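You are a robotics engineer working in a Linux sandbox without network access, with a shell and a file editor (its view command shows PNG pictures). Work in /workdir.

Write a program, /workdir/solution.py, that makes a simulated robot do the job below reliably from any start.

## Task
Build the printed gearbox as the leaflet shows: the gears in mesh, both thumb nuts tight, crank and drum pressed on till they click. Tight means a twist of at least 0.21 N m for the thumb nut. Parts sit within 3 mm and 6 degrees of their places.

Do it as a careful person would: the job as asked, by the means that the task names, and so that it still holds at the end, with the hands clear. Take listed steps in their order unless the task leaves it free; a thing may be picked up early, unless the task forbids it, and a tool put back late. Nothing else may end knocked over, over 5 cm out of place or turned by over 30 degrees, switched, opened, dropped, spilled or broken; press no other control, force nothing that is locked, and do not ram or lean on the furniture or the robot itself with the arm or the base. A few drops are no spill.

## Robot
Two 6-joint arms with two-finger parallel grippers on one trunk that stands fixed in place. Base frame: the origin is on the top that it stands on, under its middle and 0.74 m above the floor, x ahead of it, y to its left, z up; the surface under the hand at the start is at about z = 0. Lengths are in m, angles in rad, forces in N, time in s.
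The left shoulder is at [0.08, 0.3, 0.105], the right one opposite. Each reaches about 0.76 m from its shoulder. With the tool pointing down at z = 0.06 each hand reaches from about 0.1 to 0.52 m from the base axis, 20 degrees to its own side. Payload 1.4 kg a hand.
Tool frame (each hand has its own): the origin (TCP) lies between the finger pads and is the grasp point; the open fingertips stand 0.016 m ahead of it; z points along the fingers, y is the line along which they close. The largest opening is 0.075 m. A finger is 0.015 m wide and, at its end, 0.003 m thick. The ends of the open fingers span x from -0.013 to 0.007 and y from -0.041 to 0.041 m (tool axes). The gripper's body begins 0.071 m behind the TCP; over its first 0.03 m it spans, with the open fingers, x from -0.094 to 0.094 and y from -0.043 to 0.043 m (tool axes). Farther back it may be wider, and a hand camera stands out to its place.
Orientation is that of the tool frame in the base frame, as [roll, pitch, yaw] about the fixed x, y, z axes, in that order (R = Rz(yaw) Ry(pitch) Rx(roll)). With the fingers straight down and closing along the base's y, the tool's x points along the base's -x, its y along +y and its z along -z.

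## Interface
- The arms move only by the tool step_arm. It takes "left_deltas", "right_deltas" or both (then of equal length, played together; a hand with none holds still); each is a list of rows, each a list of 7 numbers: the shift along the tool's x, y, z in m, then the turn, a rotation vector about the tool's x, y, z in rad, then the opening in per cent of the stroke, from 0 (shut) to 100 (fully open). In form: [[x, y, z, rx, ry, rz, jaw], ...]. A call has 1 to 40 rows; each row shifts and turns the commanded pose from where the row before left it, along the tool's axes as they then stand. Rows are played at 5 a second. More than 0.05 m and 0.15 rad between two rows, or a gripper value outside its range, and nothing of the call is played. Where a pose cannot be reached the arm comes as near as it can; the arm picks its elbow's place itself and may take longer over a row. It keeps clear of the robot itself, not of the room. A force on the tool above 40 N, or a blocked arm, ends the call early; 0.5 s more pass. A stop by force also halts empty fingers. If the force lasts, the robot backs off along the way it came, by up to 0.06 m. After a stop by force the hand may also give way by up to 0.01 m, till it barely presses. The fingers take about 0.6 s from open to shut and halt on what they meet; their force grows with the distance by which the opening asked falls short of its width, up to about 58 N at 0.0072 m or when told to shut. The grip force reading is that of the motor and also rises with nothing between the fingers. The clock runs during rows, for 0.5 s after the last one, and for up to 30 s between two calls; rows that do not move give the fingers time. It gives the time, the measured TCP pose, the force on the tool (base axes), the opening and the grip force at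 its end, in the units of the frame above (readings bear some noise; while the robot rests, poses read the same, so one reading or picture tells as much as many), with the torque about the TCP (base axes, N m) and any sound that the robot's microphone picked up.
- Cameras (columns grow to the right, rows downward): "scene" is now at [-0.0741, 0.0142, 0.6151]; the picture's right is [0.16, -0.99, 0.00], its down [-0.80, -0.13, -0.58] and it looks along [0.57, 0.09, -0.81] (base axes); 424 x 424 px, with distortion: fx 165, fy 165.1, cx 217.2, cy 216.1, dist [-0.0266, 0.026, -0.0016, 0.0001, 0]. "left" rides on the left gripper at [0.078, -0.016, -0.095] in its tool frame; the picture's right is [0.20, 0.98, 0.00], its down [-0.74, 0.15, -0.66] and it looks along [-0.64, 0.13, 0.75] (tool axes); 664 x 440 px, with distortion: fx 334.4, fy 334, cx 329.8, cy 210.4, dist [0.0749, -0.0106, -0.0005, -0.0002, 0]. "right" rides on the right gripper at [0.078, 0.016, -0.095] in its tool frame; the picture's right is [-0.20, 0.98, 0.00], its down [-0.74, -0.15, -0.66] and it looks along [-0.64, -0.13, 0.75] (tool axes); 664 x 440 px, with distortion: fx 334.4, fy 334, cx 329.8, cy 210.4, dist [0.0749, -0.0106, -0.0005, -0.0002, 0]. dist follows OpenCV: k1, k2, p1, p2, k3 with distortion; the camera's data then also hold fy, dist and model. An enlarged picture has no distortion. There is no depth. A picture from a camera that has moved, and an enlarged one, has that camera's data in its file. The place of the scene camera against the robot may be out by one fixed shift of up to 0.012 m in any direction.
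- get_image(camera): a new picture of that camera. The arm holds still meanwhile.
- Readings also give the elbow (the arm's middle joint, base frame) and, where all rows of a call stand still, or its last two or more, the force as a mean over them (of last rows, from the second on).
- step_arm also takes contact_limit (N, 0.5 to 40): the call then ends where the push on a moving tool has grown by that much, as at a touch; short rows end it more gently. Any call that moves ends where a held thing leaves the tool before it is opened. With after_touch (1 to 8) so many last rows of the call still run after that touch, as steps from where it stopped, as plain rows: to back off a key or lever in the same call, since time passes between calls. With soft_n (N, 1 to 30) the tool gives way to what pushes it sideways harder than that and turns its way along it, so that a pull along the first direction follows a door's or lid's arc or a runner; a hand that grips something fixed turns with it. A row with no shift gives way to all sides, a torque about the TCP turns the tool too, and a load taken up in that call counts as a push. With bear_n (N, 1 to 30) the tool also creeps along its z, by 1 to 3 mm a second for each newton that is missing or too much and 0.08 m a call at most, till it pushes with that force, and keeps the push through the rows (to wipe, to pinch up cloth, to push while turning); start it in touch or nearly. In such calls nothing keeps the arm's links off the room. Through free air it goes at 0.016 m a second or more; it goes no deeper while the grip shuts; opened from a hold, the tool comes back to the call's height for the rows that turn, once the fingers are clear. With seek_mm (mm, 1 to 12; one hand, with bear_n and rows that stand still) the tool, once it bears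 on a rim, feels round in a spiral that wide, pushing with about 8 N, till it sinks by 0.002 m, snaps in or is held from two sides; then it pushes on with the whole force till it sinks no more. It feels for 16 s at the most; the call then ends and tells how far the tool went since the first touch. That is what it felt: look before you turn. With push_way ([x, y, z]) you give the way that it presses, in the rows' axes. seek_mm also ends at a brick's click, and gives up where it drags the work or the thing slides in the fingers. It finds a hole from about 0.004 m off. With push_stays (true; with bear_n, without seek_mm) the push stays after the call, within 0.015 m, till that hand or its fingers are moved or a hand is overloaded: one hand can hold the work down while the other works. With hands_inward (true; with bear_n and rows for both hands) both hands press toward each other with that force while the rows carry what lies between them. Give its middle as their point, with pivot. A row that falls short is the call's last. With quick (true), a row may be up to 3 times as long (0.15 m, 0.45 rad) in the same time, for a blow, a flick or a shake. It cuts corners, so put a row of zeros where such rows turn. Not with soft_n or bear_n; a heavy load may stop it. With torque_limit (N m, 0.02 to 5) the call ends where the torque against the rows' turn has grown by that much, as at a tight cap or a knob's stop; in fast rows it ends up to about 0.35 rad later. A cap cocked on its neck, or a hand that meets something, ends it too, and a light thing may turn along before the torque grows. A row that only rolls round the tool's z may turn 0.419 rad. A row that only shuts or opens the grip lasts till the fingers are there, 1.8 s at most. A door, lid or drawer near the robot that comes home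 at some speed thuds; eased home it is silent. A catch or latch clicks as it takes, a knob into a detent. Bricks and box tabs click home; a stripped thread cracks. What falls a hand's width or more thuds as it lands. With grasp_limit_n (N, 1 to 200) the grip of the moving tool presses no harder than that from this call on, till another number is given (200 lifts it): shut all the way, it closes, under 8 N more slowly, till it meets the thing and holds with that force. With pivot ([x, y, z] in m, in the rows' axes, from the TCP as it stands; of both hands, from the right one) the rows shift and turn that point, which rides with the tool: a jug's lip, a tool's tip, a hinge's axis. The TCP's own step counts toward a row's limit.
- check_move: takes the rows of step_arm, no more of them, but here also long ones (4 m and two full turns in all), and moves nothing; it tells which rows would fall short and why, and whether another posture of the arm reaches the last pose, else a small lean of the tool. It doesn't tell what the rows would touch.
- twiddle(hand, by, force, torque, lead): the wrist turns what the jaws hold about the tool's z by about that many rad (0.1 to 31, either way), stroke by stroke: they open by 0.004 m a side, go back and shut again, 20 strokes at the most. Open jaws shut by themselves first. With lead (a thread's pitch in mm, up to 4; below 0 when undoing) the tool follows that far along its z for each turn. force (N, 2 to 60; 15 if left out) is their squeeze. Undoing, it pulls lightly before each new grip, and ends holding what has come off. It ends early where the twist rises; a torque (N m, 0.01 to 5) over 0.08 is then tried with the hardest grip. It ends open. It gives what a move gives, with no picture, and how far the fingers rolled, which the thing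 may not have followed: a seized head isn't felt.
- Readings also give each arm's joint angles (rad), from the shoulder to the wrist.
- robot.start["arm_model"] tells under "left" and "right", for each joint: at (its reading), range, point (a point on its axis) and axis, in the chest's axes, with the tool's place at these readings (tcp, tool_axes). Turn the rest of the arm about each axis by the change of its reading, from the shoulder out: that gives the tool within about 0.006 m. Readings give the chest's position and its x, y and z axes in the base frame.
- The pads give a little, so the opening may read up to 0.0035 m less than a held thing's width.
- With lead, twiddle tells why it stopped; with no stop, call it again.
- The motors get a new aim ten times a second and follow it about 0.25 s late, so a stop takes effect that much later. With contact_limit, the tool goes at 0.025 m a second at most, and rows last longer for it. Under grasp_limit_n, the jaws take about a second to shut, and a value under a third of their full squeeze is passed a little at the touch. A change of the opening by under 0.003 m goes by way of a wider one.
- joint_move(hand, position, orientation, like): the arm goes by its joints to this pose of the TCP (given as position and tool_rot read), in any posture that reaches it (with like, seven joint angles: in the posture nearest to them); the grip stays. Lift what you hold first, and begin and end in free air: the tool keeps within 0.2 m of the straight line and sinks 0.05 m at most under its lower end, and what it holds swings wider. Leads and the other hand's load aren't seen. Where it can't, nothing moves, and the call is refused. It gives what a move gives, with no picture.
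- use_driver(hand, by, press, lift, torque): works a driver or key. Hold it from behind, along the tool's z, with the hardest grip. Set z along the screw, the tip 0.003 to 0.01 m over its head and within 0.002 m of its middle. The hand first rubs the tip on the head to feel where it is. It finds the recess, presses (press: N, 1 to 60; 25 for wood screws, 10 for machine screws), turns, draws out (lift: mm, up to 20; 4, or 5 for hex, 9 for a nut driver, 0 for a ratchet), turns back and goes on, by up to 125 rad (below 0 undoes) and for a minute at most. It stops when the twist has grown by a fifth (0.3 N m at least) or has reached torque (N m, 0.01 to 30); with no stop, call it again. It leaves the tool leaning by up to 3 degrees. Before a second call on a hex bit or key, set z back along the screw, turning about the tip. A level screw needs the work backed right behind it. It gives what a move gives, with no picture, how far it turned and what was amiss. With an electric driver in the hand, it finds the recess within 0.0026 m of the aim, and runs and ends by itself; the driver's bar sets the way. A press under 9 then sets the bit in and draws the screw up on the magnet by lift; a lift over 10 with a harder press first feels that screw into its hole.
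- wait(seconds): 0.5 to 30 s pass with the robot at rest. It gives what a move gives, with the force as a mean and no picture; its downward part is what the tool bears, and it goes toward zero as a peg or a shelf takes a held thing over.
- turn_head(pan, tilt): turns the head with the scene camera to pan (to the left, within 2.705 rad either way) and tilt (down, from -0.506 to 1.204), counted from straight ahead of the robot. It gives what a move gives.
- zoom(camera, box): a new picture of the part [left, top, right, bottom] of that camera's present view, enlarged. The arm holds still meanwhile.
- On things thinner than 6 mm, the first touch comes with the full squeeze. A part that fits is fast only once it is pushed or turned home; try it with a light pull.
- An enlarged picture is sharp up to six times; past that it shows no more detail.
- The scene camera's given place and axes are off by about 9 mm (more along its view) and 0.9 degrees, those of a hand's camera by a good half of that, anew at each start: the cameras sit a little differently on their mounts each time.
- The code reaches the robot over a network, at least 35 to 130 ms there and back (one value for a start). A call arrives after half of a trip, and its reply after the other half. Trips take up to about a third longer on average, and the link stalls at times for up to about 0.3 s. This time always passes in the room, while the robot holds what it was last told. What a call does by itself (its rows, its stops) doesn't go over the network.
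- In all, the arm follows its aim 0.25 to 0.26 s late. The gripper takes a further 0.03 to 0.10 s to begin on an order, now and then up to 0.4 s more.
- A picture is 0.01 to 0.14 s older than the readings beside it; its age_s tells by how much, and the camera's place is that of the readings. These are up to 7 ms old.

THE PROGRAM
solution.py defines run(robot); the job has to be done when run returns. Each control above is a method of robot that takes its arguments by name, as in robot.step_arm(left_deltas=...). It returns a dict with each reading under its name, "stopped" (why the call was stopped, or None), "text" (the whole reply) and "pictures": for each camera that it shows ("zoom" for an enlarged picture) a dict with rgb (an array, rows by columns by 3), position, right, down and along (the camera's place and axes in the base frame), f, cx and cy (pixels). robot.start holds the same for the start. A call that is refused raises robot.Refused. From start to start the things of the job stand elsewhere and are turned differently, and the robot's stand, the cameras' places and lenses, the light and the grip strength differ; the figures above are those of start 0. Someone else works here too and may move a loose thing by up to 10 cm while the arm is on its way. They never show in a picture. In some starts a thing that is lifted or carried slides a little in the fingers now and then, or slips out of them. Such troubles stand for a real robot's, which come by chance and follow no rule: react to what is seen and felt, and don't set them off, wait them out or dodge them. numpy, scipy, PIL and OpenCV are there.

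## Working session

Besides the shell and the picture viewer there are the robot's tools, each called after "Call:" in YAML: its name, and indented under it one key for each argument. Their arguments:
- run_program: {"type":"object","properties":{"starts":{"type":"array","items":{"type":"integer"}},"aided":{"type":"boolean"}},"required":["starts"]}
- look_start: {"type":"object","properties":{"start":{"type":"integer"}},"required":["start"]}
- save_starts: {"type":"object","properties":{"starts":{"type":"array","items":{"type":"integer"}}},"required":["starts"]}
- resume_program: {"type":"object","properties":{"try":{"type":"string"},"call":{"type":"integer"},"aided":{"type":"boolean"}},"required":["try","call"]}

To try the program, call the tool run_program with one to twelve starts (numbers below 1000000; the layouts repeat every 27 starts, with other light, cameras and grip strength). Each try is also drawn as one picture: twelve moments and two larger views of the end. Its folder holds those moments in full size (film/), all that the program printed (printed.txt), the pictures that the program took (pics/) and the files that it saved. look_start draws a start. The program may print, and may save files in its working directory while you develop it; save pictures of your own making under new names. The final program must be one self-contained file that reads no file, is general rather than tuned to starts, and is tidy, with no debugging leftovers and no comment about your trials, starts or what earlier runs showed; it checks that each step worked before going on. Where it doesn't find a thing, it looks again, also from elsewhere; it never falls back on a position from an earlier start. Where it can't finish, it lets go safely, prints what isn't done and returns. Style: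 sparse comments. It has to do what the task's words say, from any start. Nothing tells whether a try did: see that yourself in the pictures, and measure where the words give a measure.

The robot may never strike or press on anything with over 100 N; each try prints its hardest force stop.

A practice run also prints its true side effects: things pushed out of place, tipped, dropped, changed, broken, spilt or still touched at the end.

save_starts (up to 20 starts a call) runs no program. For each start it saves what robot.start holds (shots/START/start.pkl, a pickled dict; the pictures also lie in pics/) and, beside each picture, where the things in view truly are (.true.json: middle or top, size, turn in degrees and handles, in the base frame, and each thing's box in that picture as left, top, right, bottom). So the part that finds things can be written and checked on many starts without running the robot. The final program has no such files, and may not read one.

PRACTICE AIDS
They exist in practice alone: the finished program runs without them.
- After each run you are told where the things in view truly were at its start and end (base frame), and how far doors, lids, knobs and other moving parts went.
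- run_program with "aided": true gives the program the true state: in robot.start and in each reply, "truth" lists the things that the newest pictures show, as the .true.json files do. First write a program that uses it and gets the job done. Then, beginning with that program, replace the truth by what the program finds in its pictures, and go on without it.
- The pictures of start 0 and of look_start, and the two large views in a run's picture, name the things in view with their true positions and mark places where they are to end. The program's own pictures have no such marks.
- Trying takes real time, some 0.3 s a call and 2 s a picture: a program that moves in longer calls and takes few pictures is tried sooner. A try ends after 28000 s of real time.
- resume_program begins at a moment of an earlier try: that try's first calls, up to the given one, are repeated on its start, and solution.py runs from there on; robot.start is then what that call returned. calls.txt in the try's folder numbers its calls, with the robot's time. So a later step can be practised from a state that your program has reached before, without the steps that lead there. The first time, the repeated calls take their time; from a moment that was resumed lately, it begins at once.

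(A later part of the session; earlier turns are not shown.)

Call:
run_program:
  starts: [112,113,114,115,116,117,118,119,120,121,122,123]
  aided: false

```text
start 112: the program ran to its end; ended at 1224 s after 696 calls; force stops 0; side effects: none; picture: runs/044_start112/film.png
truly, at the start (base frame, m): gearbox base middle [0.328, 0.04, 0.033], turned -84.0 degrees; pillar middle [0.478, -0.211, 0.017], turned 126.0 degrees; pillar middle [0.154, -0.032, 0.017], turned -119.0 degrees; pillar middle [0.067, -0.083, 0.017], turned 66.0 degrees; pillar middle [0.124, -0.196, 0.017], turned 93.0 degrees; short spacer middle [0.259, -0.188, 0.006], turned 134.0 degrees; short spacer middle [0.241, -0.232, 0.006], turned -91.0 degrees; long spacer middle [0.304, -0.125, 0.011], turned 65.0 degrees; double gear middle [0.211, -0.013, 0.011], turned -94.0 degrees; double gear middle [0.271, 0.346, 0.011], turned -170.0 degrees; input pinion middle [0.224, 0.162, 0.028], turned -36.0 degrees; output gear middle [0.324, 0.261, 0.017], turned -92.0 degrees; gearbox cover middle [0.459, 0.09, 0.004], turned -87.0 degrees; thumb nut middle [0.149, 0.012, 0.007], turned -96.0 degrees; thumb nut middle [0.365, -0.174, 0.007], turned -129.0 degrees; crank middle [0.193, 0.075, 0.015], turned -104.0 degrees
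truly, at the end (base frame, m): gearbox base middle [0.328, 0.039, 0.033], turned -84.0 degrees; pillar middle [0.322, -0.067, 0.029], turned -114.0 degrees; pillar middle [0.3, 0.142, 0.029], turned 98.0 degrees; double gear middle [0.33, 0.021, 0.034], turned -30.0 degrees; double gear middle [0.326, 0.059, 0.023], turned 132.0 degrees; input pinion middle [0.322, 0.096, 0.04], turned -48.0 degrees; output gear middle [0.334, -0.017, 0.051], turned -20.0 degrees; gearbox cover middle [0.328, 0.039, 0.05], turned -84.0 degrees; thumb nut middle [0.3, 0.142, 0.061], turned -53.0 degrees; thumb nut middle [0.356, -0.063, 0.061], turned -47.0 degrees; crank middle [0.323, 0.084, 0.073], turned -84.0 degrees; winding drum middle [0.334, -0.017, 0.067], turned -8.0 degrees; new hot end middle [0.305, -0.33, 0.007], turned -90.0 degrees; burnt hot end middle [0.435, -0.365, 0.007], turned -90.0 degrees; print head stand middle [0.315, -0.475, 0.026], turned -90.0 degrees
The thumb nut is tight at 0.47 N m.
Setback: the thumb nut slipped out of the fingers.
The thumb nut is tight at 0.46 N m.
The crank has clicked.
The winding drum has clicked.
The gearbox is built.

start 113: the program ran to its end; ended at 1606 s after 910 calls; force stops 0; side effects: none; picture: runs/044_start113/film.png
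truly, at the start (base frame, m): gearbox base middle [0.286, 0.081, 0.033], turned -88.0 degrees; pillar middle [0.479, -0.109, 0.017], turned -140.0 degrees; pillar middle [0.251, -0.148, 0.017], turned 178.0 degrees; pillar middle [0.434, -0.12, 0.017], turned 170.0 degrees; pillar middle [0.12, -0.046, 0.017], turned 57.0 degrees; short spacer middle [0.291, -0.098, 0.006], turned 24.0 degrees; short spacer middle [0.399, -0.204, 0.006], turned -74.0 degrees; long spacer middle [0.368, -0.096, 0.011], turned -22.0 degrees; double gear middle [0.382, 0.448, 0.011], turned -175.0 degrees; double gear middle [0.122, 0.081, 0.011], turned 145.0 degrees; output gear middle [0.366, 0.346, 0.017], turned 25.0 degrees; gearbox cover middle [0.409, 0.12, 0.004], turned -77.0 degrees; thumb nut middle [0.502, -0.067, 0.007], turned 86.0 degrees; thumb nut middle [0.082, -0.113, 0.007], turned 166.0 degrees; winding drum middle [0.445, 0.327, 0.009], turned 35.0 degrees; burnt hot end middle [0.385, -0.315, 0.007], turned -90.0 degrees
truly, at the end (base frame, m): gearbox base middle [0.292, 0.082, 0.033], turned -85.0 degrees; pillar middle [0.285, -0.024, 0.029], turned -115.0 degrees; pillar middle [0.266, 0.185, 0.029], turned 117.0 degrees; double gear middle [0.294, 0.063, 0.034], turned 45.0 degrees; double gear middle [0.29, 0.101, 0.023], turned 125.0 degrees; input pinion middle [0.287, 0.139, 0.04], turned 177.0 degrees; output gear middle [0.297, 0.025, 0.051], turned 49.0 degrees; gearbox cover middle [0.292, 0.081, 0.05], turned -85.0 degrees; thumb nut middle [0.319, -0.021, 0.061], turned 71.0 degrees; thumb nut middle [0.266, 0.185, 0.061], turned 148.0 degrees; crank middle [0.288, 0.127, 0.073], turned -85.0 degrees; winding drum middle [0.297, 0.025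, 0.067], turned -49.0 degrees; new hot end middle [0.255, -0.28, 0.007], turned -90.0 degrees; burnt hot end middle [0.385, -0.315, 0.007], turned -90.0 degrees; print head stand middle [0.265, -0.425, 0.026], turned -90.0 degrees; cooling fan middle [0.395, -0.4, 0.005], turned -90.0 degrees
Setback: the thumb nut slipped out of the fingers.
The thumb nut is tight at 0.46 N m.
Setback: the thumb nut does not screw down.
Setback: the base is not where it was.
The thumb nut is tight at 0.55 N m.
Setback: the crank slipped out of the fingers.
The crank has clicked.
The winding drum has clicked.
The gearbox is built.

start 114: the program ran to its end; ended at 1201 s after 679 calls; force stops 0; side effects: none; picture: runs/044_start114/film.png
truly, at the start (base frame, m): gearbox base middle [0.399, 0.055, 0.033], turned 44.0 degrees; pillar middle [0.553, -0.111, 0.017], turned 116.0 degrees; pillar middle [0.22, -0.177, 0.017], turned -157.0 degrees; pillar middle [0.303, -0.273, 0.017], turned 115.0 degrees; pillar middle [0.487, -0.149, 0.017], turned 120.0 degrees; short spacer middle [0.434, -0.144, 0.006], turned -159.0 degrees; short spacer middle [0.202, -0.248, 0.006], turned 136.0 degrees; long spacer middle [0.164, -0.188, 0.011], turned 0.0 degrees; double gear middle [0.456, 0.233, 0.011], turned -35.0 degrees; double gear middle [0.226, 0.25, 0.011], turned 110.0 degrees; input pinion middle [0.376, 0.29, 0.028], turned 136.0 degrees; output gear middle [0.253, 0.373, 0.017], turned 123.0 degrees; gearbox cover middle [0.168, 0.05, 0.004], turned 123.0 degrees; thumb nut middle [0.293, -0.21, 0.007], turned -3.0 degrees; thumb nut middle [0.382, -0.179, 0.007], turned -33.0 degrees; crank middle [0.282, -0.131, 0.015], turned 173.0 degrees
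truly, at the end (base frame, m): gearbox base middle [0.399, 0.055, 0.033], turned 44.0 degrees; pillar middle [0.462, 0.14, 0.029], turned 57.0 degrees; pillar middle [0.312, -0.006, 0.029], turned -74.0 degrees; pillar middle [0.335, -0.031, 0.029], turned 157.0 degrees; double gear middle [0.413, 0.068, 0.034], turned 113.0 degrees; double gear middle [0.385, 0.042, 0.023], turned -130.0 degrees; input pinion middle [0.358, 0.015, 0.04], turned 105.0 degrees; output gear middle [0.44, 0.095, 0.051], turned 28.0 degrees; gearbox cover middle [0.4, 0.055, 0.05], turned 44.0 degrees; thumb nut middle [0.462, 0.14, 0.061], turned -41.0 degrees; thumb nut middle [0.335, -0.03, 0.061], turned -36.0 degrees; crank middle [0.367, 0.024, 0.073], turned 44.0 degrees; winding drum middle [0.44, 0.095, 0.067], turned 62.0 degrees; new hot end middle [0.305, -0.33, 0.007], turned -90.0 degrees; burnt hot end middle [0.435, -0.365, 0.007], turned -90.0 degrees; print head stand middle [0.315, -0.475, 0.026], turned -90.0 degrees
The thumb nut is tight at 0.58 N m.
The thumb nut is tight at 0.49 N m.
The crank has clicked.
The winding drum has clicked.
The gearbox is built.

start 115: the program ran to its end; ended at 1046 s after 595 calls; force stops 0; side effects: none; picture: runs/044_start115/film.png
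truly, at the start (base frame, m): gearbox base middle [0.334, 0.058, 0.033], turned -88.0 degrees; pillar middle [0.164, -0.028, 0.017], turned 106.0 degrees; pillar middle [0.191, -0.132, 0.017], turned 108.0 degrees; pillar middle [0.387, -0.307, 0.017], turned -79.0 degrees; pillar middle [0.422, -0.288, 0.017], turned 174.0 degrees; short spacer middle [0.446, -0.241, 0.006], turned 68.0 degrees; short spacer middle [0.505, -0.15, 0.006], turned -2.0 degrees; long spacer middle [0.443, -0.104, 0.011], turned -162.0 degrees; double gear middle [0.215, 0.123, 0.011], turned -81.0 degrees; double gear middle [0.281, 0.256, 0.011], turned 166.0 degrees; input pinion middle [0.201, 0.048, 0.028], turned 120.0 degrees; output gear middle [0.427, 0.251, 0.017], turned -172.0 degrees; gearbox cover middle [0.456, 0.061, 0.004], turned -94.0 degrees; thumb nut middle [0.234, -0.161, 0.007], turned 0.0 degrees; thumb nut middle [0.376, -0.135, 0.007], turned -57.0 degrees; crank middle [0.357, 0.249, 0.015], turned -119.0 degrees
truly, at the end (base frame, m): gearbox base middle [0.334, 0.058, 0.033], turned -88.0 degrees; pillar middle [0.313, 0.162, 0.029], turned 108.0 degrees; pillar middle [0.321, -0.048, 0.029], turned -124.0 degrees; double gear middle [0.333, 0.077, 0.023], turned -85.0 degrees; double gear middle [0.334, 0.039, 0.034], turned 109.0 degrees; input pinion middle [0.332, 0.115, 0.04], turned 160.0 degrees; output gear middle [0.336, 0.001, 0.051], turned -80.0 degrees; gearbox cover middle [0.334, 0.057, 0.05], turned -88.0 degrees; thumb nut middle [0.313, 0.162, 0.061], turned 6.0 degrees; thumb nut middle [0.354, -0.047, 0.061], turned -49.0 degrees; crank middle [0.332, 0.103, 0.073], turned -91.0 degrees; winding drum middle [0.336, 0.001, 0.067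], turned 92.0 degrees; new hot end middle [0.305, -0.33, 0.007], turned -90.0 degrees; print head stand middle [0.315, -0.475, 0.026], turned -90.0 degrees; burnt hot end middle [0.435, -0.365, 0.007], turned -90.0 degrees
The thumb nut is tight at 0.46 N m.
The thumb nut is tight at 0.52 N m.
The crank has clicked.
The winding drum has clicked.
The gearbox is built.

start 116: the program ran to its end; ended at 1085 s after 631 calls; force stops 0; side effects: none; picture: runs/044_start116/film.png
truly, at the start (base frame, m): gearbox base middle [0.321, 0.183, 0.033], turned -87.0 degrees; pillar middle [0.344, 0.015, 0.017], turned -152.0 degrees; pillar middle [0.415, -0.073, 0.017], turned -178.0 degrees; pillar middle [0.173, -0.024, 0.017], turned -162.0 degrees; pillar middle [0.426, -0.193, 0.017], turned -158.0 degrees; short spacer middle [0.32, -0.117, 0.006], turned 117.0 degrees; long spacer middle [0.188, -0.106, 0.011], turned 152.0 degrees; double gear middle [0.183, 0.301, 0.011], turned -61.0 degrees; input pinion middle [0.429, 0.489, 0.028], turned -95.0 degrees; output gear middle [0.203, 0.118, 0.017], turned -55.0 degrees; gearbox cover middle [0.453, 0.162, 0.004], turned -81.0 degrees; thumb nut middle [0.383, -0.119, 0.007], turned 54.0 degrees; thumb nut middle [0.356, -0.042, 0.007], turned 1.0 degrees; crank middle [0.384, 0.408, 0.015], turned 28.0 degrees; winding drum middle [0.267, 0.41, 0.009], turned -176.0 degrees; burnt hot end middle [0.435, -0.265, 0.007], turned -90.0 degrees
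truly, at the end (base frame, m): gearbox base middle [0.321, 0.183, 0.033], turned -87.0 degrees; pillar middle [0.298, 0.287, 0.029], turned -112.0 degrees; pillar middle [0.309, 0.077, 0.029], turned -89.0 degrees; double gear middle [0.322, 0.164, 0.034], turned 179.0 degrees; double gear middle [0.32, 0.202, 0.023], turned 63.0 degrees; input pinion middle [0.318, 0.24, 0.04], turned 44.0 degrees; output gear middle [0.323, 0.126, 0.051], turned 69.0 degrees; gearbox cover middle [0.321, 0.182, 0.05], turned -87.0 degrees; thumb nut middle [0.343, 0.079, 0.061], turned 66.0 degrees; thumb nut middle [0.298, 0.287, 0.061], turned 1.0 degrees; crank middle [0.318, 0.228, 0.073], turned -87.0 degrees; winding drum middle [0.324, 0.126, 0.067], turned -171.0 degrees; print head stand middle [0.315, -0.375, 0.026], turned -90.0 degrees; new hot end middle [0.305, -0.23, 0.007], turned -90.0 degrees; burnt hot end middle [0.435, -0.265, 0.007], turned -90.0 degrees; cooling fan middle [0.445, -0.35, 0.005], turned -90.0 degrees
The thumb nut is tight at 0.47 N m.
The thumb nut is tight at 0.50 N m.
The crank has clicked.
The winding drum has clicked.
The gearbox is built.

start 117: the program ran to its end; ended at 1121 s after 633 calls; force stops 0; side effects: none; picture: runs/044_start117/film.png
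truly, at the start (base frame, m): gearbox base middle [0.289, 0.114, 0.033], turned -97.0 degrees; pillar middle [0.095, 0.075, 0.017], turned -168.0 degrees; pillar middle [0.528, -0.03, 0.017], turned -163.0 degrees; pillar middle [0.243, -0.097, 0.017], turned 173.0 degrees; pillar middle [0.391, 0.209, 0.017], turned -166.0 degrees; short spacer middle [0.171, 0.002, 0.006], turned -108.0 degrees; short spacer middle [0.076, -0.169, 0.006], turned 42.0 degrees; long spacer middle [0.098, 0.024, 0.011], turned 55.0 degrees; double gear middle [0.158, 0.314, 0.011], turned -28.0 degrees; double gear middle [0.173, 0.175, 0.011], turned 55.0 degrees; input pinion middle [0.153, 0.085, 0.028], turned -49.0 degrees; output gear middle [0.275, 0.402, 0.017], turned 53.0 degrees; gearbox cover middle [0.401, -0.067, 0.004], turned -91.0 degrees; thumb nut middle [0.149, -0.101, 0.007], turned -17.0 degrees; thumb nut middle [0.353, -0.266, 0.007], turned 169.0 degrees; crank middle [0.25, 0.327, 0.015], turned -28.0 degrees
truly, at the end (base frame, m): gearbox base middle [0.29, 0.114, 0.033], turned -96.0 degrees; pillar middle [0.283, 0.22, 0.029], turned -108.0 degrees; pillar middle [0.262, 0.011, 0.029], turned -166.0 degrees; pillar middle [0.317, 0.216, 0.029], turned -156.0 degrees; double gear middle [0.288, 0.095, 0.034], turned 174.0 degrees; double gear middle [0.291, 0.132, 0.023], turned 84.0 degrees; input pinion middle [0.295, 0.17, 0.04], turned -56.0 degrees; output gear middle [0.283, 0.057, 0.051], turned 75.0 degrees; gearbox cover middle [0.289, 0.114, 0.05], turned -96.0 degrees; thumb nut middle [0.284, 0.22, 0.061], turned 5.0 degrees; thumb nut middle [0.295, 0.007, 0.061], turned -158.0 degrees; crank middle [0.295, 0.158, 0.073], turned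 -92.0 degrees; winding drum middle [0.283, 0.057, 0.067], turned 69.0 degrees; new hot end middle [0.255, -0.28, 0.007], turned -90.0 degrees; burnt hot end middle [0.385, -0.315, 0.007], turned -90.0 degrees; print head stand middle [0.265, -0.425, 0.026], turned -90.0 degrees
The thumb nut is tight at 0.47 N m.
The thumb nut is tight at 0.47 N m.
The crank has clicked.
The winding drum has clicked.
The gearbox is built.

start 118: the program ran to its end; ended at 1111 s after 634 calls; force stops 0; side effects: none; picture: runs/044_start118/film.png
truly, at the start (base frame, m): gearbox base middle [0.304, 0.027, 0.033], turned -89.0 degrees; pillar middle [0.448, -0.142, 0.017], turned -74.0 degrees; pillar middle [0.215, 0.017, 0.017], turned 71.0 degrees; pillar middle [0.599, -0.155, 0.017], turned -103.0 degrees; pillar middle [0.197, 0.086, 0.017], turned -160.0 degrees; short spacer middle [0.427, -0.186, 0.006], turned 106.0 degrees; long spacer middle [0.165, -0.115, 0.011], turned 108.0 degrees; double gear middle [0.147, -0.029, 0.011], turned 0.0 degrees; double gear middle [0.468, 0.39, 0.011], turned 68.0 degrees; input pinion middle [0.362, 0.368, 0.028], turned 157.0 degrees; output gear middle [0.428, 0.275, 0.017], turned -36.0 degrees; gearbox cover middle [0.472, 0.028, 0.004], turned -87.0 degrees; thumb nut middle [0.182, -0.192, 0.007], turned 77.0 degrees; thumb nut middle [0.397, -0.245, 0.007], turned 72.0 degrees; crank middle [0.155, 0.195, 0.015], turned -174.0 degrees; winding drum middle [0.293, 0.357, 0.009], turned 20.0 degrees
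truly, at the end (base frame, m): gearbox base middle [0.305, 0.027, 0.033], turned -89.0 degrees; pillar middle [0.291, -0.079, 0.029], turned -41.0 degrees; pillar middle [0.286, 0.132, 0.029], turned -155.0 degrees; double gear middle [0.305, 0.045, 0.023], turned -11.0 degrees; double gear middle [0.306, 0.007, 0.034], turned -20.0 degrees; input pinion middle [0.304, 0.083, 0.04], turned 152.0 degrees; output gear middle [0.307, -0.03, 0.051], turned -15.0 degrees; gearbox cover middle [0.306, 0.026, 0.05], turned -89.0 degrees; thumb nut middle [0.286, 0.131, 0.061], turned 69.0 degrees; thumb nut middle [0.324, -0.078, 0.061], turned 99.0 degrees; crank middle [0.305, 0.071, 0.073], turned -89.0 degrees; winding drum middle [0.307, -0.03, 0.067], turned 62.0 degrees; new hot end middle [0.305, -0.33, 0.007], turned -90.0 degrees; burnt hot end middle [0.435, -0.365, 0.007], turned -90.0 degrees; print head stand middle [0.315, -0.475, 0.026], turned -90.0 degrees; cooling fan middle [0.445, -0.45, 0.005], turned -90.0 degrees
The thumb nut is tight at 0.68 N m.
The thumb nut is tight at 0.49 N m.
The crank has clicked.
The winding drum has clicked.
The gearbox is built.

start 119: the program ran to its end; ended at 1334 s after 767 calls; force stops 0; side effects: none; picture: runs/044_start119/film.png
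truly, at the start (base frame, m): gearbox base middle [0.321, 0.039, 0.033], turned -86.0 degrees; pillar middle [0.094, 0.182, 0.017], turned 35.0 degrees; pillar middle [0.236, -0.138, 0.017], turned 116.0 degrees; pillar middle [0.375, -0.193, 0.017], turned -147.0 degrees; pillar middle [0.497, 0.123, 0.017], turned -59.0 degrees; short spacer middle [0.52, -0.231, 0.006], turned 56.0 degrees; short spacer middle [0.239, -0.013, 0.006], turned -177.0 degrees; long spacer middle [0.29, -0.208, 0.011], turned 23.0 degrees; double gear middle [0.111, -0.027, 0.011], turned 115.0 degrees; double gear middle [0.254, 0.23, 0.011], turned -1.0 degrees; input pinion middle [0.204, 0.158, 0.028], turned 72.0 degrees; output gear middle [0.259, 0.389, 0.017], turned 125.0 degrees; gearbox cover middle [0.421, 0.059, 0.004], turned -89.0 degrees; thumb nut middle [0.477, -0.223, 0.007], turned 80.0 degrees; thumb nut middle [0.368, -0.147, 0.007], turned -98.0 degrees; crank middle [0.475, 0.266, 0.015], turned -35.0 degrees
truly, at the end (base frame, m): gearbox base middle [0.321, 0.039, 0.033], turned -86.0 degrees; pillar middle [0.297, 0.143, 0.029], turned 129.0 degrees; pillar middle [0.311, -0.067, 0.029], turned -156.0 degrees; pillar middle [0.331, 0.145, 0.029], turned 16.0 degrees; double gear middle [0.322, 0.02, 0.034], turned 115.0 degrees; double gear middle [0.32, 0.058, 0.023], turned -92.0 degrees; input pinion middle [0.317, 0.096, 0.04], turned 106.0 degrees; output gear middle [0.324, -0.018, 0.051], turned 11.0 degrees; gearbox cover middle [0.321, 0.039, 0.05], turned -86.0 degrees; thumb nut middle [0.345, -0.065, 0.061], turned 83.0 degrees; thumb nut middle [0.297, 0.142, 0.061], turned -114.0 degrees; crank middle [0.318, 0.084, 0.073], turned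 -86.0 degrees; winding drum middle [0.324, -0.018, 0.067], turned -77.0 degrees; new hot end middle [0.305, -0.33, 0.007], turned -90.0 degrees; print head stand middle [0.315, -0.475, 0.026], turned -90.0 degrees; burnt hot end middle [0.435, -0.365, 0.007], turned -90.0 degrees
Setback: the short spacer slipped out of the fingers.
Setback: the output gear slipped out of the fingers.
Setback: the cover slipped out of the fingers.
The thumb nut is tight at 0.49 N m.
The thumb nut is tight at 0.55 N m.
The crank has clicked.
The winding drum has clicked.
The gearbox is built.

start 120: the program ran to its end; ended at 1070 s after 619 calls; force stops 0; side effects: none; picture: runs/044_start120/film.png
truly, at the start (base frame, m): gearbox base middle [0.227, 0.069, 0.033], turned 166.0 degrees; pillar middle [0.227, -0.204, 0.017], turned -35.0 degrees; pillar middle [0.189, -0.186, 0.017], turned 172.0 degrees; pillar middle [0.387, -0.217, 0.017], turned 0.0 degrees; pillar middle [0.261, -0.079, 0.017], turned -87.0 degrees; short spacer middle [0.491, 0.084, 0.006], turned 179.0 degrees; long spacer middle [0.179, -0.115, 0.011], turned 155.0 degrees; double gear middle [0.307, 0.223, 0.011], turned -75.0 degrees; double gear middle [0.383, 0.335, 0.011], turned -89.0 degrees; input pinion middle [0.26, 0.385, 0.028], turned -89.0 degrees; output gear middle [0.392, 0.214, 0.017], turned 106.0 degrees; gearbox cover middle [0.42, 0.027, 0.004], turned -85.0 degrees; thumb nut middle [0.289, -0.154, 0.007], turned 150.0 degrees; thumb nut middle [0.307, -0.055, 0.007], turned 140.0 degrees; crank middle [0.168, 0.217, 0.015], turned 127.0 degrees; winding drum middle [0.486, 0.272, 0.009], turned -25.0 degrees
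truly, at the end (base frame, m): gearbox base middle [0.227, 0.069, 0.033], turned 166.0 degrees; pillar middle [0.129, 0.111, 0.029], turned 44.0 degrees; pillar middle [0.121, 0.078, 0.029], turned 160.0 degrees; short spacer middle [0.208, 0.074, 0.018], turned -161.0 degrees; double gear middle [0.245, 0.065, 0.023], turned -56.0 degrees; double gear middle [0.208, 0.074, 0.034], turned -83.0 degrees; input pinion middle [0.282, 0.056, 0.04], turned 178.0 degrees; output gear middle [0.172, 0.083, 0.051], turned 74.0 degrees; gearbox cover middle [0.227, 0.069, 0.05], turned -14.0 degrees; thumb nut middle [0.121, 0.078, 0.061], turned 167.0 degrees; thumb nut middle [0.333, 0.06, 0.061], turned 100.0 degrees; crank middle [0.27, 0.059, 0.073], turned 166.0 degrees; winding drum middle [0.172, 0.083, 0.067], turned 19.0 degrees; new hot end middle [0.305, -0.33, 0.007], turned -90.0 degrees; burnt hot end middle [0.435, -0.365, 0.007], turned -90.0 degrees; print head stand middle [0.315, -0.475, 0.026], turned -90.0 degrees
Setback: the pillar does not go on.
The thumb nut is tight at 0.46 N m.
The thumb nut is tight at 0.48 N m.
The crank has clicked.
The winding drum has clicked.
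The gearbox is built.

start 121: the program ran to its end; ended at 1146 s after 648 calls; force stops 0; side effects: none; picture: runs/044_start121/film.png
truly, at the start (base frame, m): gearbox base middle [0.201, 0.166, 0.033], turned -90.0 degrees; pillar middle [0.343, 0.033, 0.017], turned -118.0 degrees; pillar middle [0.281, -0.039, 0.017], turned -115.0 degrees; pillar middle [0.108, 0.111, 0.017], turned 6.0 degrees; pillar middle [0.37, 0.125, 0.017], turned -7.0 degrees; short spacer middle [0.092, -0.024, 0.006], turned -173.0 degrees; short spacer middle [0.185, -0.071, 0.006], turned 167.0 degrees; long spacer middle [0.397, 0.088, 0.011], turned -67.0 degrees; input pinion middle [-0.021, 0.303, 0.028], turned 4.0 degrees; output gear middle [0.001, 0.16, 0.017], turned -135.0 degrees; gearbox cover middle [0.309, 0.187, 0.004], turned -94.0 degrees; thumb nut middle [0.315, -0.092, 0.007], turned 57.0 degrees; thumb nut middle [0.455, 0.008, 0.007], turned -10.0 degrees; crank middle [0.385, 0.434, 0.015], turned 82.0 degrees; winding drum middle [0.343, 0.366, 0.009], turned 24.0 degrees; gearbox leaflet middle [0.529, 0.288, 0.133], turned -91.0 degrees
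truly, at the end (base frame, m): gearbox base middle [0.202, 0.166, 0.033], turned -90.0 degrees; pillar middle [0.185, 0.06, 0.029], turned -124.0 degrees; pillar middle [0.184, 0.271, 0.029], turned 25.0 degrees; double gear middle [0.201, 0.185, 0.023], turned -168.0 degrees; double gear middle [0.202, 0.147, 0.034], turned -15.0 degrees; input pinion middle [0.201, 0.223, 0.04], turned 138.0 degrees; output gear middle [0.202, 0.109, 0.051], turned 89.0 degrees; gearbox cover middle [0.201, 0.166, 0.05], turned -90.0 degrees; thumb nut middle [0.184, 0.271, 0.061], turned 25.0 degrees; thumb nut middle [0.219, 0.061, 0.061], turned 58.0 degrees; crank middle [0.201, 0.211, 0.073], turned -90.0 degrees; winding drum middle [0.202, 0.109, 0.067], turned -26.0 degrees; burnt hot end middle [0.335, -0.265, 0.007], turned -90.0 degrees; gearbox leaflet middle [0.529, 0.288, 0.133], turned -91.0 degrees; print head stand middle [0.215, -0.375, 0.026], turned -90.0 degrees; cooling fan middle [0.345, -0.35, 0.005], turned -90.0 degrees
Setback: the short spacer is not where it was.
The thumb nut is tight at 0.46 N m.
Setback: the base is not where it was.
The thumb nut is tight at 0.59 N m.
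The crank has clicked.
The winding drum has clicked.
The gearbox is built.

start 122: the program ran to its end; ended at 1157 s after 631 calls; force stops 0; side effects: none; picture: runs/044_start122/film.png
truly, at the start (base frame, m): gearbox base middle [0.312, -0.032, 0.033], turned 82.0 degrees; pillar middle [0.23, -0.247, 0.017], turned -95.0 degrees; pillar middle [0.48, -0.239, 0.017], turned -13.0 degrees; pillar middle [0.375, -0.286, 0.017], turned -163.0 degrees; pillar middle [0.509, 0.034, 0.017], turned -132.0 degrees; short spacer middle [0.167, 0.025, 0.006], turned 55.0 degrees; short spacer middle [0.506, -0.082, 0.006], turned 155.0 degrees; long spacer middle [0.219, 0.082, 0.011], turned -172.0 degrees; double gear middle [0.132, -0.129, 0.011], turned 161.0 degrees; double gear middle [0.428, 0.377, 0.011], turned -105.0 degrees; output gear middle [0.36, 0.174, 0.017], turned 102.0 degrees; gearbox cover middle [0.441, 0.078, 0.004], turned -90.0 degrees; thumb nut middle [0.209, -0.146, 0.007], turned -85.0 degrees; thumb nut middle [0.354, -0.222, 0.007], turned 17.0 degrees; crank middle [0.354, 0.347, 0.015], turned -36.0 degrees; winding drum middle [0.186, 0.141, 0.009], turned -171.0 degrees
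truly, at the end (base frame, m): gearbox base middle [0.313, -0.033, 0.033], turned 82.0 degrees; pillar middle [0.282, -0.134, 0.029], turned 50.0 degrees; pillar middle [0.312, 0.074, 0.029], turned -177.0 degrees; double gear middle [0.311, -0.052, 0.023], turned -140.0 degrees; double gear middle [0.316, -0.014, 0.034], turned 175.0 degrees; input pinion middle [0.305, -0.089, 0.04], turned 58.0 degrees; output gear middle [0.321, 0.024, 0.051], turned 36.0 degrees; gearbox cover middle [0.314, -0.033, 0.05], turned -98.0 degrees; thumb nut middle [0.311, 0.074, 0.061], turned 11.0 degrees; thumb nut middle [0.315, -0.139, 0.061], turned 29.0 degrees; crank middle [0.307, -0.077, 0.073], turned 82.0 degrees; winding drum middle [0.321, 0.024, 0.067], turned 163.0 degrees; new hot end middle [0.305, -0.33, 0.007], turned -90.0 degrees; print head stand middle [0.315, -0.475, 0.026], turned -90.0 degrees; burnt hot end middle [0.435, -0.365, 0.007], turned -90.0 degrees; cooling fan middle [0.445, -0.45, 0.005], turned -90.0 degrees
The thumb nut is tight at 0.49 N m.
The thumb nut is tight at 0.52 N m.
The crank has clicked.
The winding drum has clicked.
The gearbox is built.

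start 123: the program ran to its end; ended at 1201 s after 658 calls; force stops 0; side effects: none; picture: runs/044_start123/film.png
truly, at the start (base frame, m): gearbox base middle [0.208, 0.066, 0.033], turned 176.0 degrees; pillar middle [0.397, -0.029, 0.017], turned 53.0 degrees; pillar middle [0.38, 0.042, 0.017], turned 33.0 degrees; pillar middle [0.304, -0.107, 0.017], turned 127.0 degrees; pillar middle [0.239, -0.137, 0.017], turned -58.0 degrees; short spacer middle [0.391, -0.225, 0.006], turned 50.0 degrees; long spacer middle [0.386, 0.13, 0.011], turned -122.0 degrees; double gear middle [0.24, 0.253, 0.011], turned -78.0 degrees; double gear middle [0.392, 0.293, 0.011], turned -118.0 degrees; input pinion middle [0.319, 0.197, 0.028], turned -65.0 degrees; output gear middle [0.487, 0.263, 0.017], turned 55.0 degrees; gearbox cover middle [0.473, 0.061, 0.004], turned -87.0 degrees; thumb nut middle [0.216, -0.048, 0.007], turned -94.0 degrees; thumb nut middle [0.541, -0.133, 0.007], turned 89.0 degrees; crank middle [0.275, 0.321, 0.015], turned -23.0 degrees; winding drum middle [0.39, 0.213, 0.009], turned -21.0 degrees
truly, at the end (base frame, m): gearbox base middle [0.208, 0.066, 0.033], turned 176.0 degrees; pillar middle [0.105, 0.091, 0.029], turned 164.0 degrees; pillar middle [0.102, 0.057, 0.029], turned -94.0 degrees; long spacer middle [0.151, 0.071, 0.023], turned 161.0 degrees; double gear middle [0.227, 0.065, 0.023], turned 87.0 degrees; double gear middle [0.189, 0.067, 0.034], turned -103.0 degrees; input pinion middle [0.265, 0.062, 0.04], turned 175.0 degrees; output gear middle [0.151, 0.07, 0.051], turned -80.0 degrees; gearbox cover middle [0.208, 0.067, 0.05], turned -4.0 degrees; thumb nut middle [0.314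, 0.075, 0.061], turned -171.0 degrees; thumb nut middle [0.102, 0.057, 0.061], turned 118.0 degrees; crank middle [0.253, 0.063, 0.073], turned 175.0 degrees; winding drum middle [0.151, 0.07, 0.067], turned -82.0 degrees; new hot end middle [0.305, -0.28, 0.007], turned -90.0 degrees; print head stand middle [0.315, -0.425, 0.026], turned -90.0 degrees; burnt hot end middle [0.435, -0.315, 0.007], turned -90.0 degrees
Setback: the double gear slipped out of the fingers.
Setback: the output gear is not where it was.
The thumb nut is tight at 0.50 N m.
The thumb nut is tight at 0.51 N m.
The crank has clicked.
The winding drum has clicked.
The gearbox is built.
```

```bash
cd /workdir; cp -r src dev/src_044; python3 dev/st_nut.py 044 2>&1 | tail -30; cat dev/lg.sh; grep -n "TROUBLE\|TIGHTEN\|STEP" runs/044_start113/printed.txt | cut -c1-200 | tail -30
```

```text
long spacer 12 tries [10  1  1] failed rounds 0 late success mean [ 1.36 -0.81] sd [0.76 0.38]
short spacer 24 tries [20  4] failed rounds 0 late success mean [ 0.03 -0.35] sd [0.55 0.62]
input pinion 12 tries [6 1 1 1 2 1] failed rounds 0 late success mean [1.22 0.05] sd [0.66 0.66]
double gear 24 tries [22  2] failed rounds 0 late success mean [-0.18  0.69] sd [0.27 1.22]
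output gear 12 tries [11  1] failed rounds 0 late success mean [ 0.76 -0.26] sd [0. 0.]
pillar 49 tries [37  7  2  1  1  0  0  0  0  0  0  0  1] failed rounds 1 late success mean [0.28 0.08] sd [0.63 0.95]
cover 12 tries [11  1] failed rounds 0 late success mean [0.52 0.26] sd [0. 0.]
thumb nut 24 tries [15  5  2  0  0  2] failed rounds 0 late success mean [0.63 0.06] sd [0.57 0.73]
crank 12 tries [10  1  0  0  0  1] failed rounds 0 late success mean [-1.33 -0.28] sd [0.09 0.37]
winding drum 12 tries [11  1] failed rounds 0 late success mean [ 0.25 -0.37] sd [0. 0.]
[[-0.4, 0.1], [1.5, -0.7], [0.0, 1.6], [1.0, 0.1], [0.8, 0.0], [1.3, -0.5], [0.5, 0.4], [0.6, -1.0], [0.2, 0.6]]
#!/bin/bash
# lg.sh run_start from to [width]
awk -F'[][ ]' "\$2>=$2 && \$2<=$3" /workdir/runs/$1/log.txt | grep -v -e ' travel' -e '  base' -e 'grasp miss' -e joint_move -e '  stock' ${X:+-e "$X"} | sed 's/; the commanded pose is now the measured one//; s/array//g' | awk '{k=$0; sub(/^\[[^]]*\]/,"",k); if (k!=p) print; p=k}' | cut -c1-${4:-170}
```

```bash
cd /workdir; for s in 112 114 115 116 117 118 119 120 121 122 123; do echo == $s; grep -n "TROUBLE" runs/044_start$s/printed.txt | cut -c1-160; done
```

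```text
== 112
== 114
== 115
== 116
== 117
== 118
== 119
== 120
== 121
== 122
== 123
```

```bash
cd /workdir; grep -n "TROUBLE\|TIGHTEN\|STEP" runs/044_start113/log.txt | cut -c1-200 | tail -22; for s in 112 114 115 116 117 118 119 120 121 122 123; do echo == $s; grep  "TROUBLE" runs/044_start$s/log.txt | cut -c1-160; done
```

```text
144:[215 345s] STEP output gear D left cost 1.13 tilt 0.00 (16, 12.5, 0.0) (369.7 347.3 0.0 yaw -1.7 lean 0.0)  
158:[235 370s] STEP pillar threaded 1 left cost 1.34 tilt 8.00 (16, 17, 0.0) (125.4 -47.2 0.0 yaw 1.0 lean 0.0)  
175:[259 403s] STEP pillar plain 1 left cost 1.93 tilt 16.00 (16, 17, 0.0) (258.0 -148.6 0.0 yaw -1.1 lean 0.0)  
191:[283 435s] STEP pillar plain 2 right cost 1.76 tilt 8.00 (16, 17, 0.0) (441.5 -119.8 0.0 yaw -0.5 lean 0.0)  
208:[311 476s] STEP pillar threaded 2 right cost 1.98 tilt 8.00 (16, 17, 0.0) (486.5 -108.7 0.0 yaw -0.1 lean 0.0)  
227:[345 520s] STEP cover posts left cost 0.88 tilt 0.00 (56, 1.5, 0) (412.6 120.9 0.0 yaw 103.6 lean 0.0)  
243:[370 557s] STEP thumb nut threaded 1 left cost 0.67 tilt 0.00 (28, 4.5, 0.0) (88.2 -114.6 0.0 yaw -9.9 lean 0.0)  
251:[381 575s] TROUBLE Dropped('the thumb nut slipped out of the fingers') 
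261:[404 599s] STEP thumb nut threaded 1 left cost 0.68 tilt 8.00 (28, 4.5, 0.0) (112.1 -102.5 4.6 yaw 48.1 lean 0.0)  
276:[431 647s] TIGHTEN threaded 1 left cost 3.46 arc 126 tilt 0.00
304:[533 903s] STEP thumb nut threaded 2 right cost 2.02 tilt -10.00 (28, 4.5, 0.0) (508.6 -66.7 0.0 yaw -11.4 lean 0.0)  
323:[572 953s] TIGHTEN threaded 2 right cost 3.28 arc 240 tilt 8.00
342:[634 1100s] TROUBLE Trouble('the thumb nut does not screw down') 
343:[634 1100s] TIGHTEN threaded 2 left cost 3.42 arc 234 tilt 8.00
348:[639 1115s] TROUBLE Trouble('the base is not where it was') 
352:[653 1123s] TIGHTEN threaded 2 right cost 3.64 arc 108 tilt 8.00
379:[751 1338s] STEP crank A left cost 7.09 tilt -32.00 (14, 19, 27.7) (236.4 427.7 0.0 yaw -131.4 lean 0.0)  
389:[768 1369s] TROUBLE Dropped('the crank slipped out of the fingers') 
398:[791 1392s] STEP crank A left cost 31.72 tilt -20.00 (14, 24, 27.7) (342.7 460.9 12.1 yaw -126.0 lean 90.4) ASTRAY 
417:[836 1483s] STEP crank A left cost 9.54 tilt 37.00 (14, 24, 27.7) (382.2 275.9 10.4 yaw -164.3 lean 89.5) ASTRAY 
428:[854 1533s] STEP crank A left cost 1.85 tilt 0.00 (22, 2, 0) (341.8 392.5 0.0 yaw -168.0 lean 0.0)  
443:[875 1559s] STEP winding drum D left cost 2.17 tilt 0.00 (40, 1.5, 0.0) (448.3 328.8 0.0 yaw -0.4 lean 0.0)  
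== 112
[468 784s] TROUBLE Dropped('the thumb nut slipped out of the fingers') 
== 114
== 115
[438 722s] TROUBLE NoWay('the thumb nut has been moved') 
[443 725s] TROUBLE NoWay('the thumb nut has been moved') 
== 116
== 117
[580 1051s] TROUBLE NoWay('the crank has been moved') 
== 118
== 119
[199 278s] TROUBLE Dropped('the short spacer slipped out of the fingers') 
[268 371s] TROUBLE Dropped('the output gear slipped out of the fingers') 
[485 719s] TROUBLE Dropped('the cover slipped out of the fingers') 
== 120
[296 416s] TROUBLE Trouble('the pillar does not go on') 
== 121
[60 103s] TROUBLE Trouble('the short spacer is not where it was') 
[504 828s] TROUBLE Trouble('the base is not where it was') 
== 122
[170 288s] TROUBLE NoWay('the double gear has been moved') 
== 123
[115 184s] TROUBLE Dropped('the double gear slipped out of the fingers') 
[223 366s] TROUBLE Trouble('the output gear is not where it was') 
```

```bash
cd /workdir; sed -n 304,378p runs/044_start113/log.txt | cut -c1-230
```

```text
[533 903s] STEP thumb nut threaded 2 right cost 2.02 tilt -10.00 (28, 4.5, 0.0) (508.6 -66.7 0.0 yaw -11.4 lean 0.0)  
[534 903s]   travel left stops 2 lack 0.00
[536 909s]   travel right stops 2 lack 0.00
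[538 915s]   sight thumb nut score 0.90 share 0.97 moved [-4.2  2.9 -0.1] (504.4 -63.8 -0.1 yaw -10.3 lean 0.5) no truth
[539 915s]   travel right stops 2 lack 0.00
[541 917s]   sight thumb nut score 0.92 share 0.95 moved [1.1 1.2 0.6] (505.7 -62.7 0.5 yaw -10.3 lean 0.4) no truth
[543 919s]   sight thumb nut score 0.93 share 0.96 moved [-0.3  0.2 -0.3] (505.4 -62.6 0.1 yaw -10.3 lean 0.3) no truth
[548 925s]   grasp miss [-2.   2.7  2.8]
[549 926s]   gap 26.50 of 28
[551 928s]   travel right stops 2 lack 0.00
[553 931s]   held thumb nut share 0.92 n 171 support 0.31 moved [-0.6  1.   0.7  0.6 -0.7  0.6] lean 2.31 no truth
[554 931s]   base right sigma [0.6 0.6 0.5 2.2 2.3 1.9] share 0.66 support 0.36 n 217 miss [-0.  -0.1  0.2  0.1  1.   0.2]
[556 935s]   lower -2.00 height 6.71 [-0.7 -1.7  4.5] F [-6.7  3.  19.6]
[560 940s]   over [-0.2 -0.1  7.5] aim [0. 0. 0.] 0.00
[561 941s]   lower -2.50 height 5.52 [ 0.8 -2.4  3.4] F [-3.9  2.7 16.2]
[567 949s]   over [1.  1.3 8. ] aim [0.5 0.5 0. ] 0.00
[568 950s]   lower -2.50 height 0.24 [-0.1  0.7 -0.5] F [-0.1 -0.3  4.6]
[571 953s]   base right sigma [0.5 0.5 0.5 2.  2.1 1.7] share 0.67 support 0.36 n 213 miss [ 0.1 -0.1  0.   0.4  0.1  0.2]
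[572 953s]   seated thumb nut share 0.94 n 183 off [0.  0.3 0.6 0.3 0.3 2.6] yawsd 0.22 no truth
[572 953s] TIGHTEN threaded 2 right cost 3.28 arc 240 tilt 8.00
[573 953s]   travel right stops 2 lack 0.00
[575 959s]   base right sigma [0.4 0.4 0.5 1.8 1.9 1.5] share 0.76 support 0.51 n 246 miss [ 0.2 -0.  -0.2  0.6  0.5 -0.3]
[582 976s]    < step_arm {'torque_limit': 0.24} stopped in row 20 (right hand): the torque grew by the amount asked; the commanded pose is now the measured one 
[590 987s]   snug 156 [0.04, 0.08, 0.05, 0.07, 0.09, 0.09, 0.07, 0.13]
[590 987s]   stroke 156 Tz 0.13 F [ 5.8  5.1 -1.5] miss [10.5  3.4  4. ] gap 26.30
[594 996s]    < step_arm {'torque_limit': 0.29} stopped in row 5 (right hand): the torque grew by the amount asked; the commanded pose is now the measured one 
[602 1008s]   snug 186 [0.09, 0.08, 0.08, 0.07, 0.06, 0.06, 0.1, 0.03]
[602 1008s]   stroke 186 Tz 0.03 F [2.4 0.9 6.2] miss [9.  4.6 6.7] gap 26.20
[606 1019s]   stroke 402 Tz 0.03 F [7.7 3.  5.5] miss [13.6 -1.5  3.7] gap 25.90
[610 1038s]   stroke 618 Tz 0.07 F [ 4.9 -0.5  2.6] miss [14.7 -3.5  3. ] gap 23.90
[614 1058s]   stroke 834 Tz 0.02 F [6.8 2.1 5.9] miss [12.9 -1.5  2.4] gap 24.70
[618 1074s]    < step_arm {'torque_limit': 0.33999999999999997} stopped in row 23 (right hand): the torque grew by the amount asked; the commanded pose is now the measured one 
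[626 1089s]   snug 1002 [0.07, 0.07, 0.06, 0.12, 0.06, 0.05, 0.09, 0.05]
[626 1089s]   stroke 1002 Tz 0.05 F [7.6 3.7 3.5] miss [13.4  3.8  2.3] gap 26.10
[629 1096s]   nut missed 0.00 [  1.5 -10.    6. ]
[633 1100s]   base right sigma [0.6 0.6 0.5 2.2 2.3 2. ] share 0.29 support 0.12 n 86 miss [ 0.   0.2  0.1  0.3  4.  -0.8]
[633 1100s]   base right sigma [ 0.6  0.6  4.8 16.  16.1  2. ] share 0.86 support 0.41 n 250 miss [-0.5 -0.   2.7  1.2  5.6  0.1]
[634 1100s]   seated thumb nut share 0.97 n 191 off [ -0.4   0.1 -10.4  -0.6   0.4   5.7] yawsd 0.23 no truth
[634 1100s] TROUBLE Trouble('the thumb nut does not screw down') 
[634 1100s] TIGHTEN threaded 2 left cost 3.42 arc 234 tilt 8.00
[635 1100s]   travel right stops 2 lack 0.00
[637 1111s]   travel left stops 2 lack 0.00
[639 1115s]   base left sigma [0.4 0.4 0.7 2.8 3.1 1.4] share 0.87 support 0.45 n 49 miss [-0.   0.1  0.3 -1.  -0.6 -1.1]
[639 1115s]   base left sigma [ 0.4  0.4  4.8 16.1 16.2  1.4] share 0.87 support 0.46 n 49 miss [-0.   0.2  0.4 -1.1 -0.6 -1. ]
[639 1115s] TROUBLE Trouble('the base is not where it was') 
[640 1115s]   travel left stops 2 lack 0.00
[642 1121s]   travel right stops 2 lack 0.00
[653 1123s] base from afar (293.4 84.5 0.0 yaw -83.5 lean 0.0) no truth
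[653 1123s] TIGHTEN threaded 2 right cost 3.64 arc 108 tilt 8.00
[654 1123s]   travel right stops 2 lack 0.00
[656 1136s]   base right sigma [0.4 0.4 0.7 2.3 2.4 1.4] share 0.65 support 0.43 n 204 miss [ 0.2  0.1  0.3  0.7 -0.3 -1.1]
[663 1149s]   stroke 84 Tz 0.06 F [-1.4 -0.6  2.6] miss [1.2 1.7 1.8] gap 26.50
[667 1159s]   stroke 168 Tz 0.09 F [-4.  -2.6  2.5] miss [1.3 2.7 2.1] gap 26.40
[671 1169s]   stroke 252 Tz 0.08 F [-3.6 -1.9  4.2] miss [1.3 2.2 1.1] gap 27.00
[675 1180s]   stroke 336 Tz 0.07 F [2.4 2.5 6. ] miss [1.  0.9 1.5] gap 26.00
[679 1190s]   stroke 420 Tz 0.07 F [-2.3 -1.3  2.7] miss [1.5 2.4 1.3] gap 26.20
[683 1200s]   stroke 504 Tz 0.11 F [-1.4  0.4  2.2] miss [1.  1.5 1.5] gap 26.50
[687 1207s]    < step_arm {'torque_limit': 0.24} stopped in row 4 (right hand): the torque grew by the amount asked; the commanded pose is now the measured one 
[695 1217s]   snug 540 [0.08, 0.09, 0.06, 0.08, 0.02, 0.06, 0.1, 0.05]
[695 1217s]   stroke 540 Tz 0.05 F [-2.7 -4.   0.3] miss [1.3 1.2 1. ] gap 26.90
[699 1226s]   stroke 624 Tz 0.06 F [-2.3  0.1  1.5] miss [1.  1.5 0.7] gap 26.60
[703 1235s]   stroke 708 Tz 0.06 F [0.  2.9 5. ] miss [1.1 1.8 2.2] gap 26.60
[707 1245s]   stroke 792 Tz 0.06 F [-1.4  0.8  3.5] miss [0.9 1.  1.4] gap 26.70
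[711 1255s]   stroke 876 Tz 0.09 F [0.2 0.6 2.5] miss [0.6 0.4 1.2] gap 25.90
[715 1266s]   stroke 960 Tz 0.06 F [-4.4 -2.2 -0.1] miss [1.3 2.  1.2] gap 26.50
[719 1276s]   stroke 1044 Tz 0.07 F [1.2 3.3 7.1] miss [0.7 0.8 1.2] gap 26.70
[723 1286s]   stroke 1128 Tz 0.07 F [-4.8 -1.9  1. ] miss [0.9 0.9 1.8] gap 26.60
[727 1296s]   stroke 1212 Tz 0.08 F [1.2 2.9 8.9] miss [0.4 0.6 1.9] gap 26.30
[731 1305s]   stroke 1296 Tz 0.08 F [-2.4 -3.5  0. ] miss [0.3 0.8 1.1] gap 26.00
[735 1314s]   stroke 1380 Tz 0.06 F [-2.4 -1.7  0. ] miss [0.9 2.  1.3] gap 26.60
[739 1323s]   stroke 1464 Tz 0.05 F [-3.2 -3.9  0.1] miss [0.9 1.6 0.9] gap 26.70
[743 1331s]    < step_arm {'torque_limit': 0.29} stopped in row 8 (right hand): the torque grew by the amount asked; the commanded pose is now the measured one 
[746 1335s]   snug 1512 [-0.03, 0.4, 0.55]
[750 1338s]   base right sigma [0.4 0.4 0.6 2.  2.1 1.4] share 0.55 support 0.47 n 122 miss [ 0.2  0.3 -0.2  0.7  0.2  0.6]
[751 1338s]   seated thumb nut share 0.91 n 181 off [-0.3  0.3 -1.5 -0.4  0.3  1.1] yawsd 0.23 no truth
```

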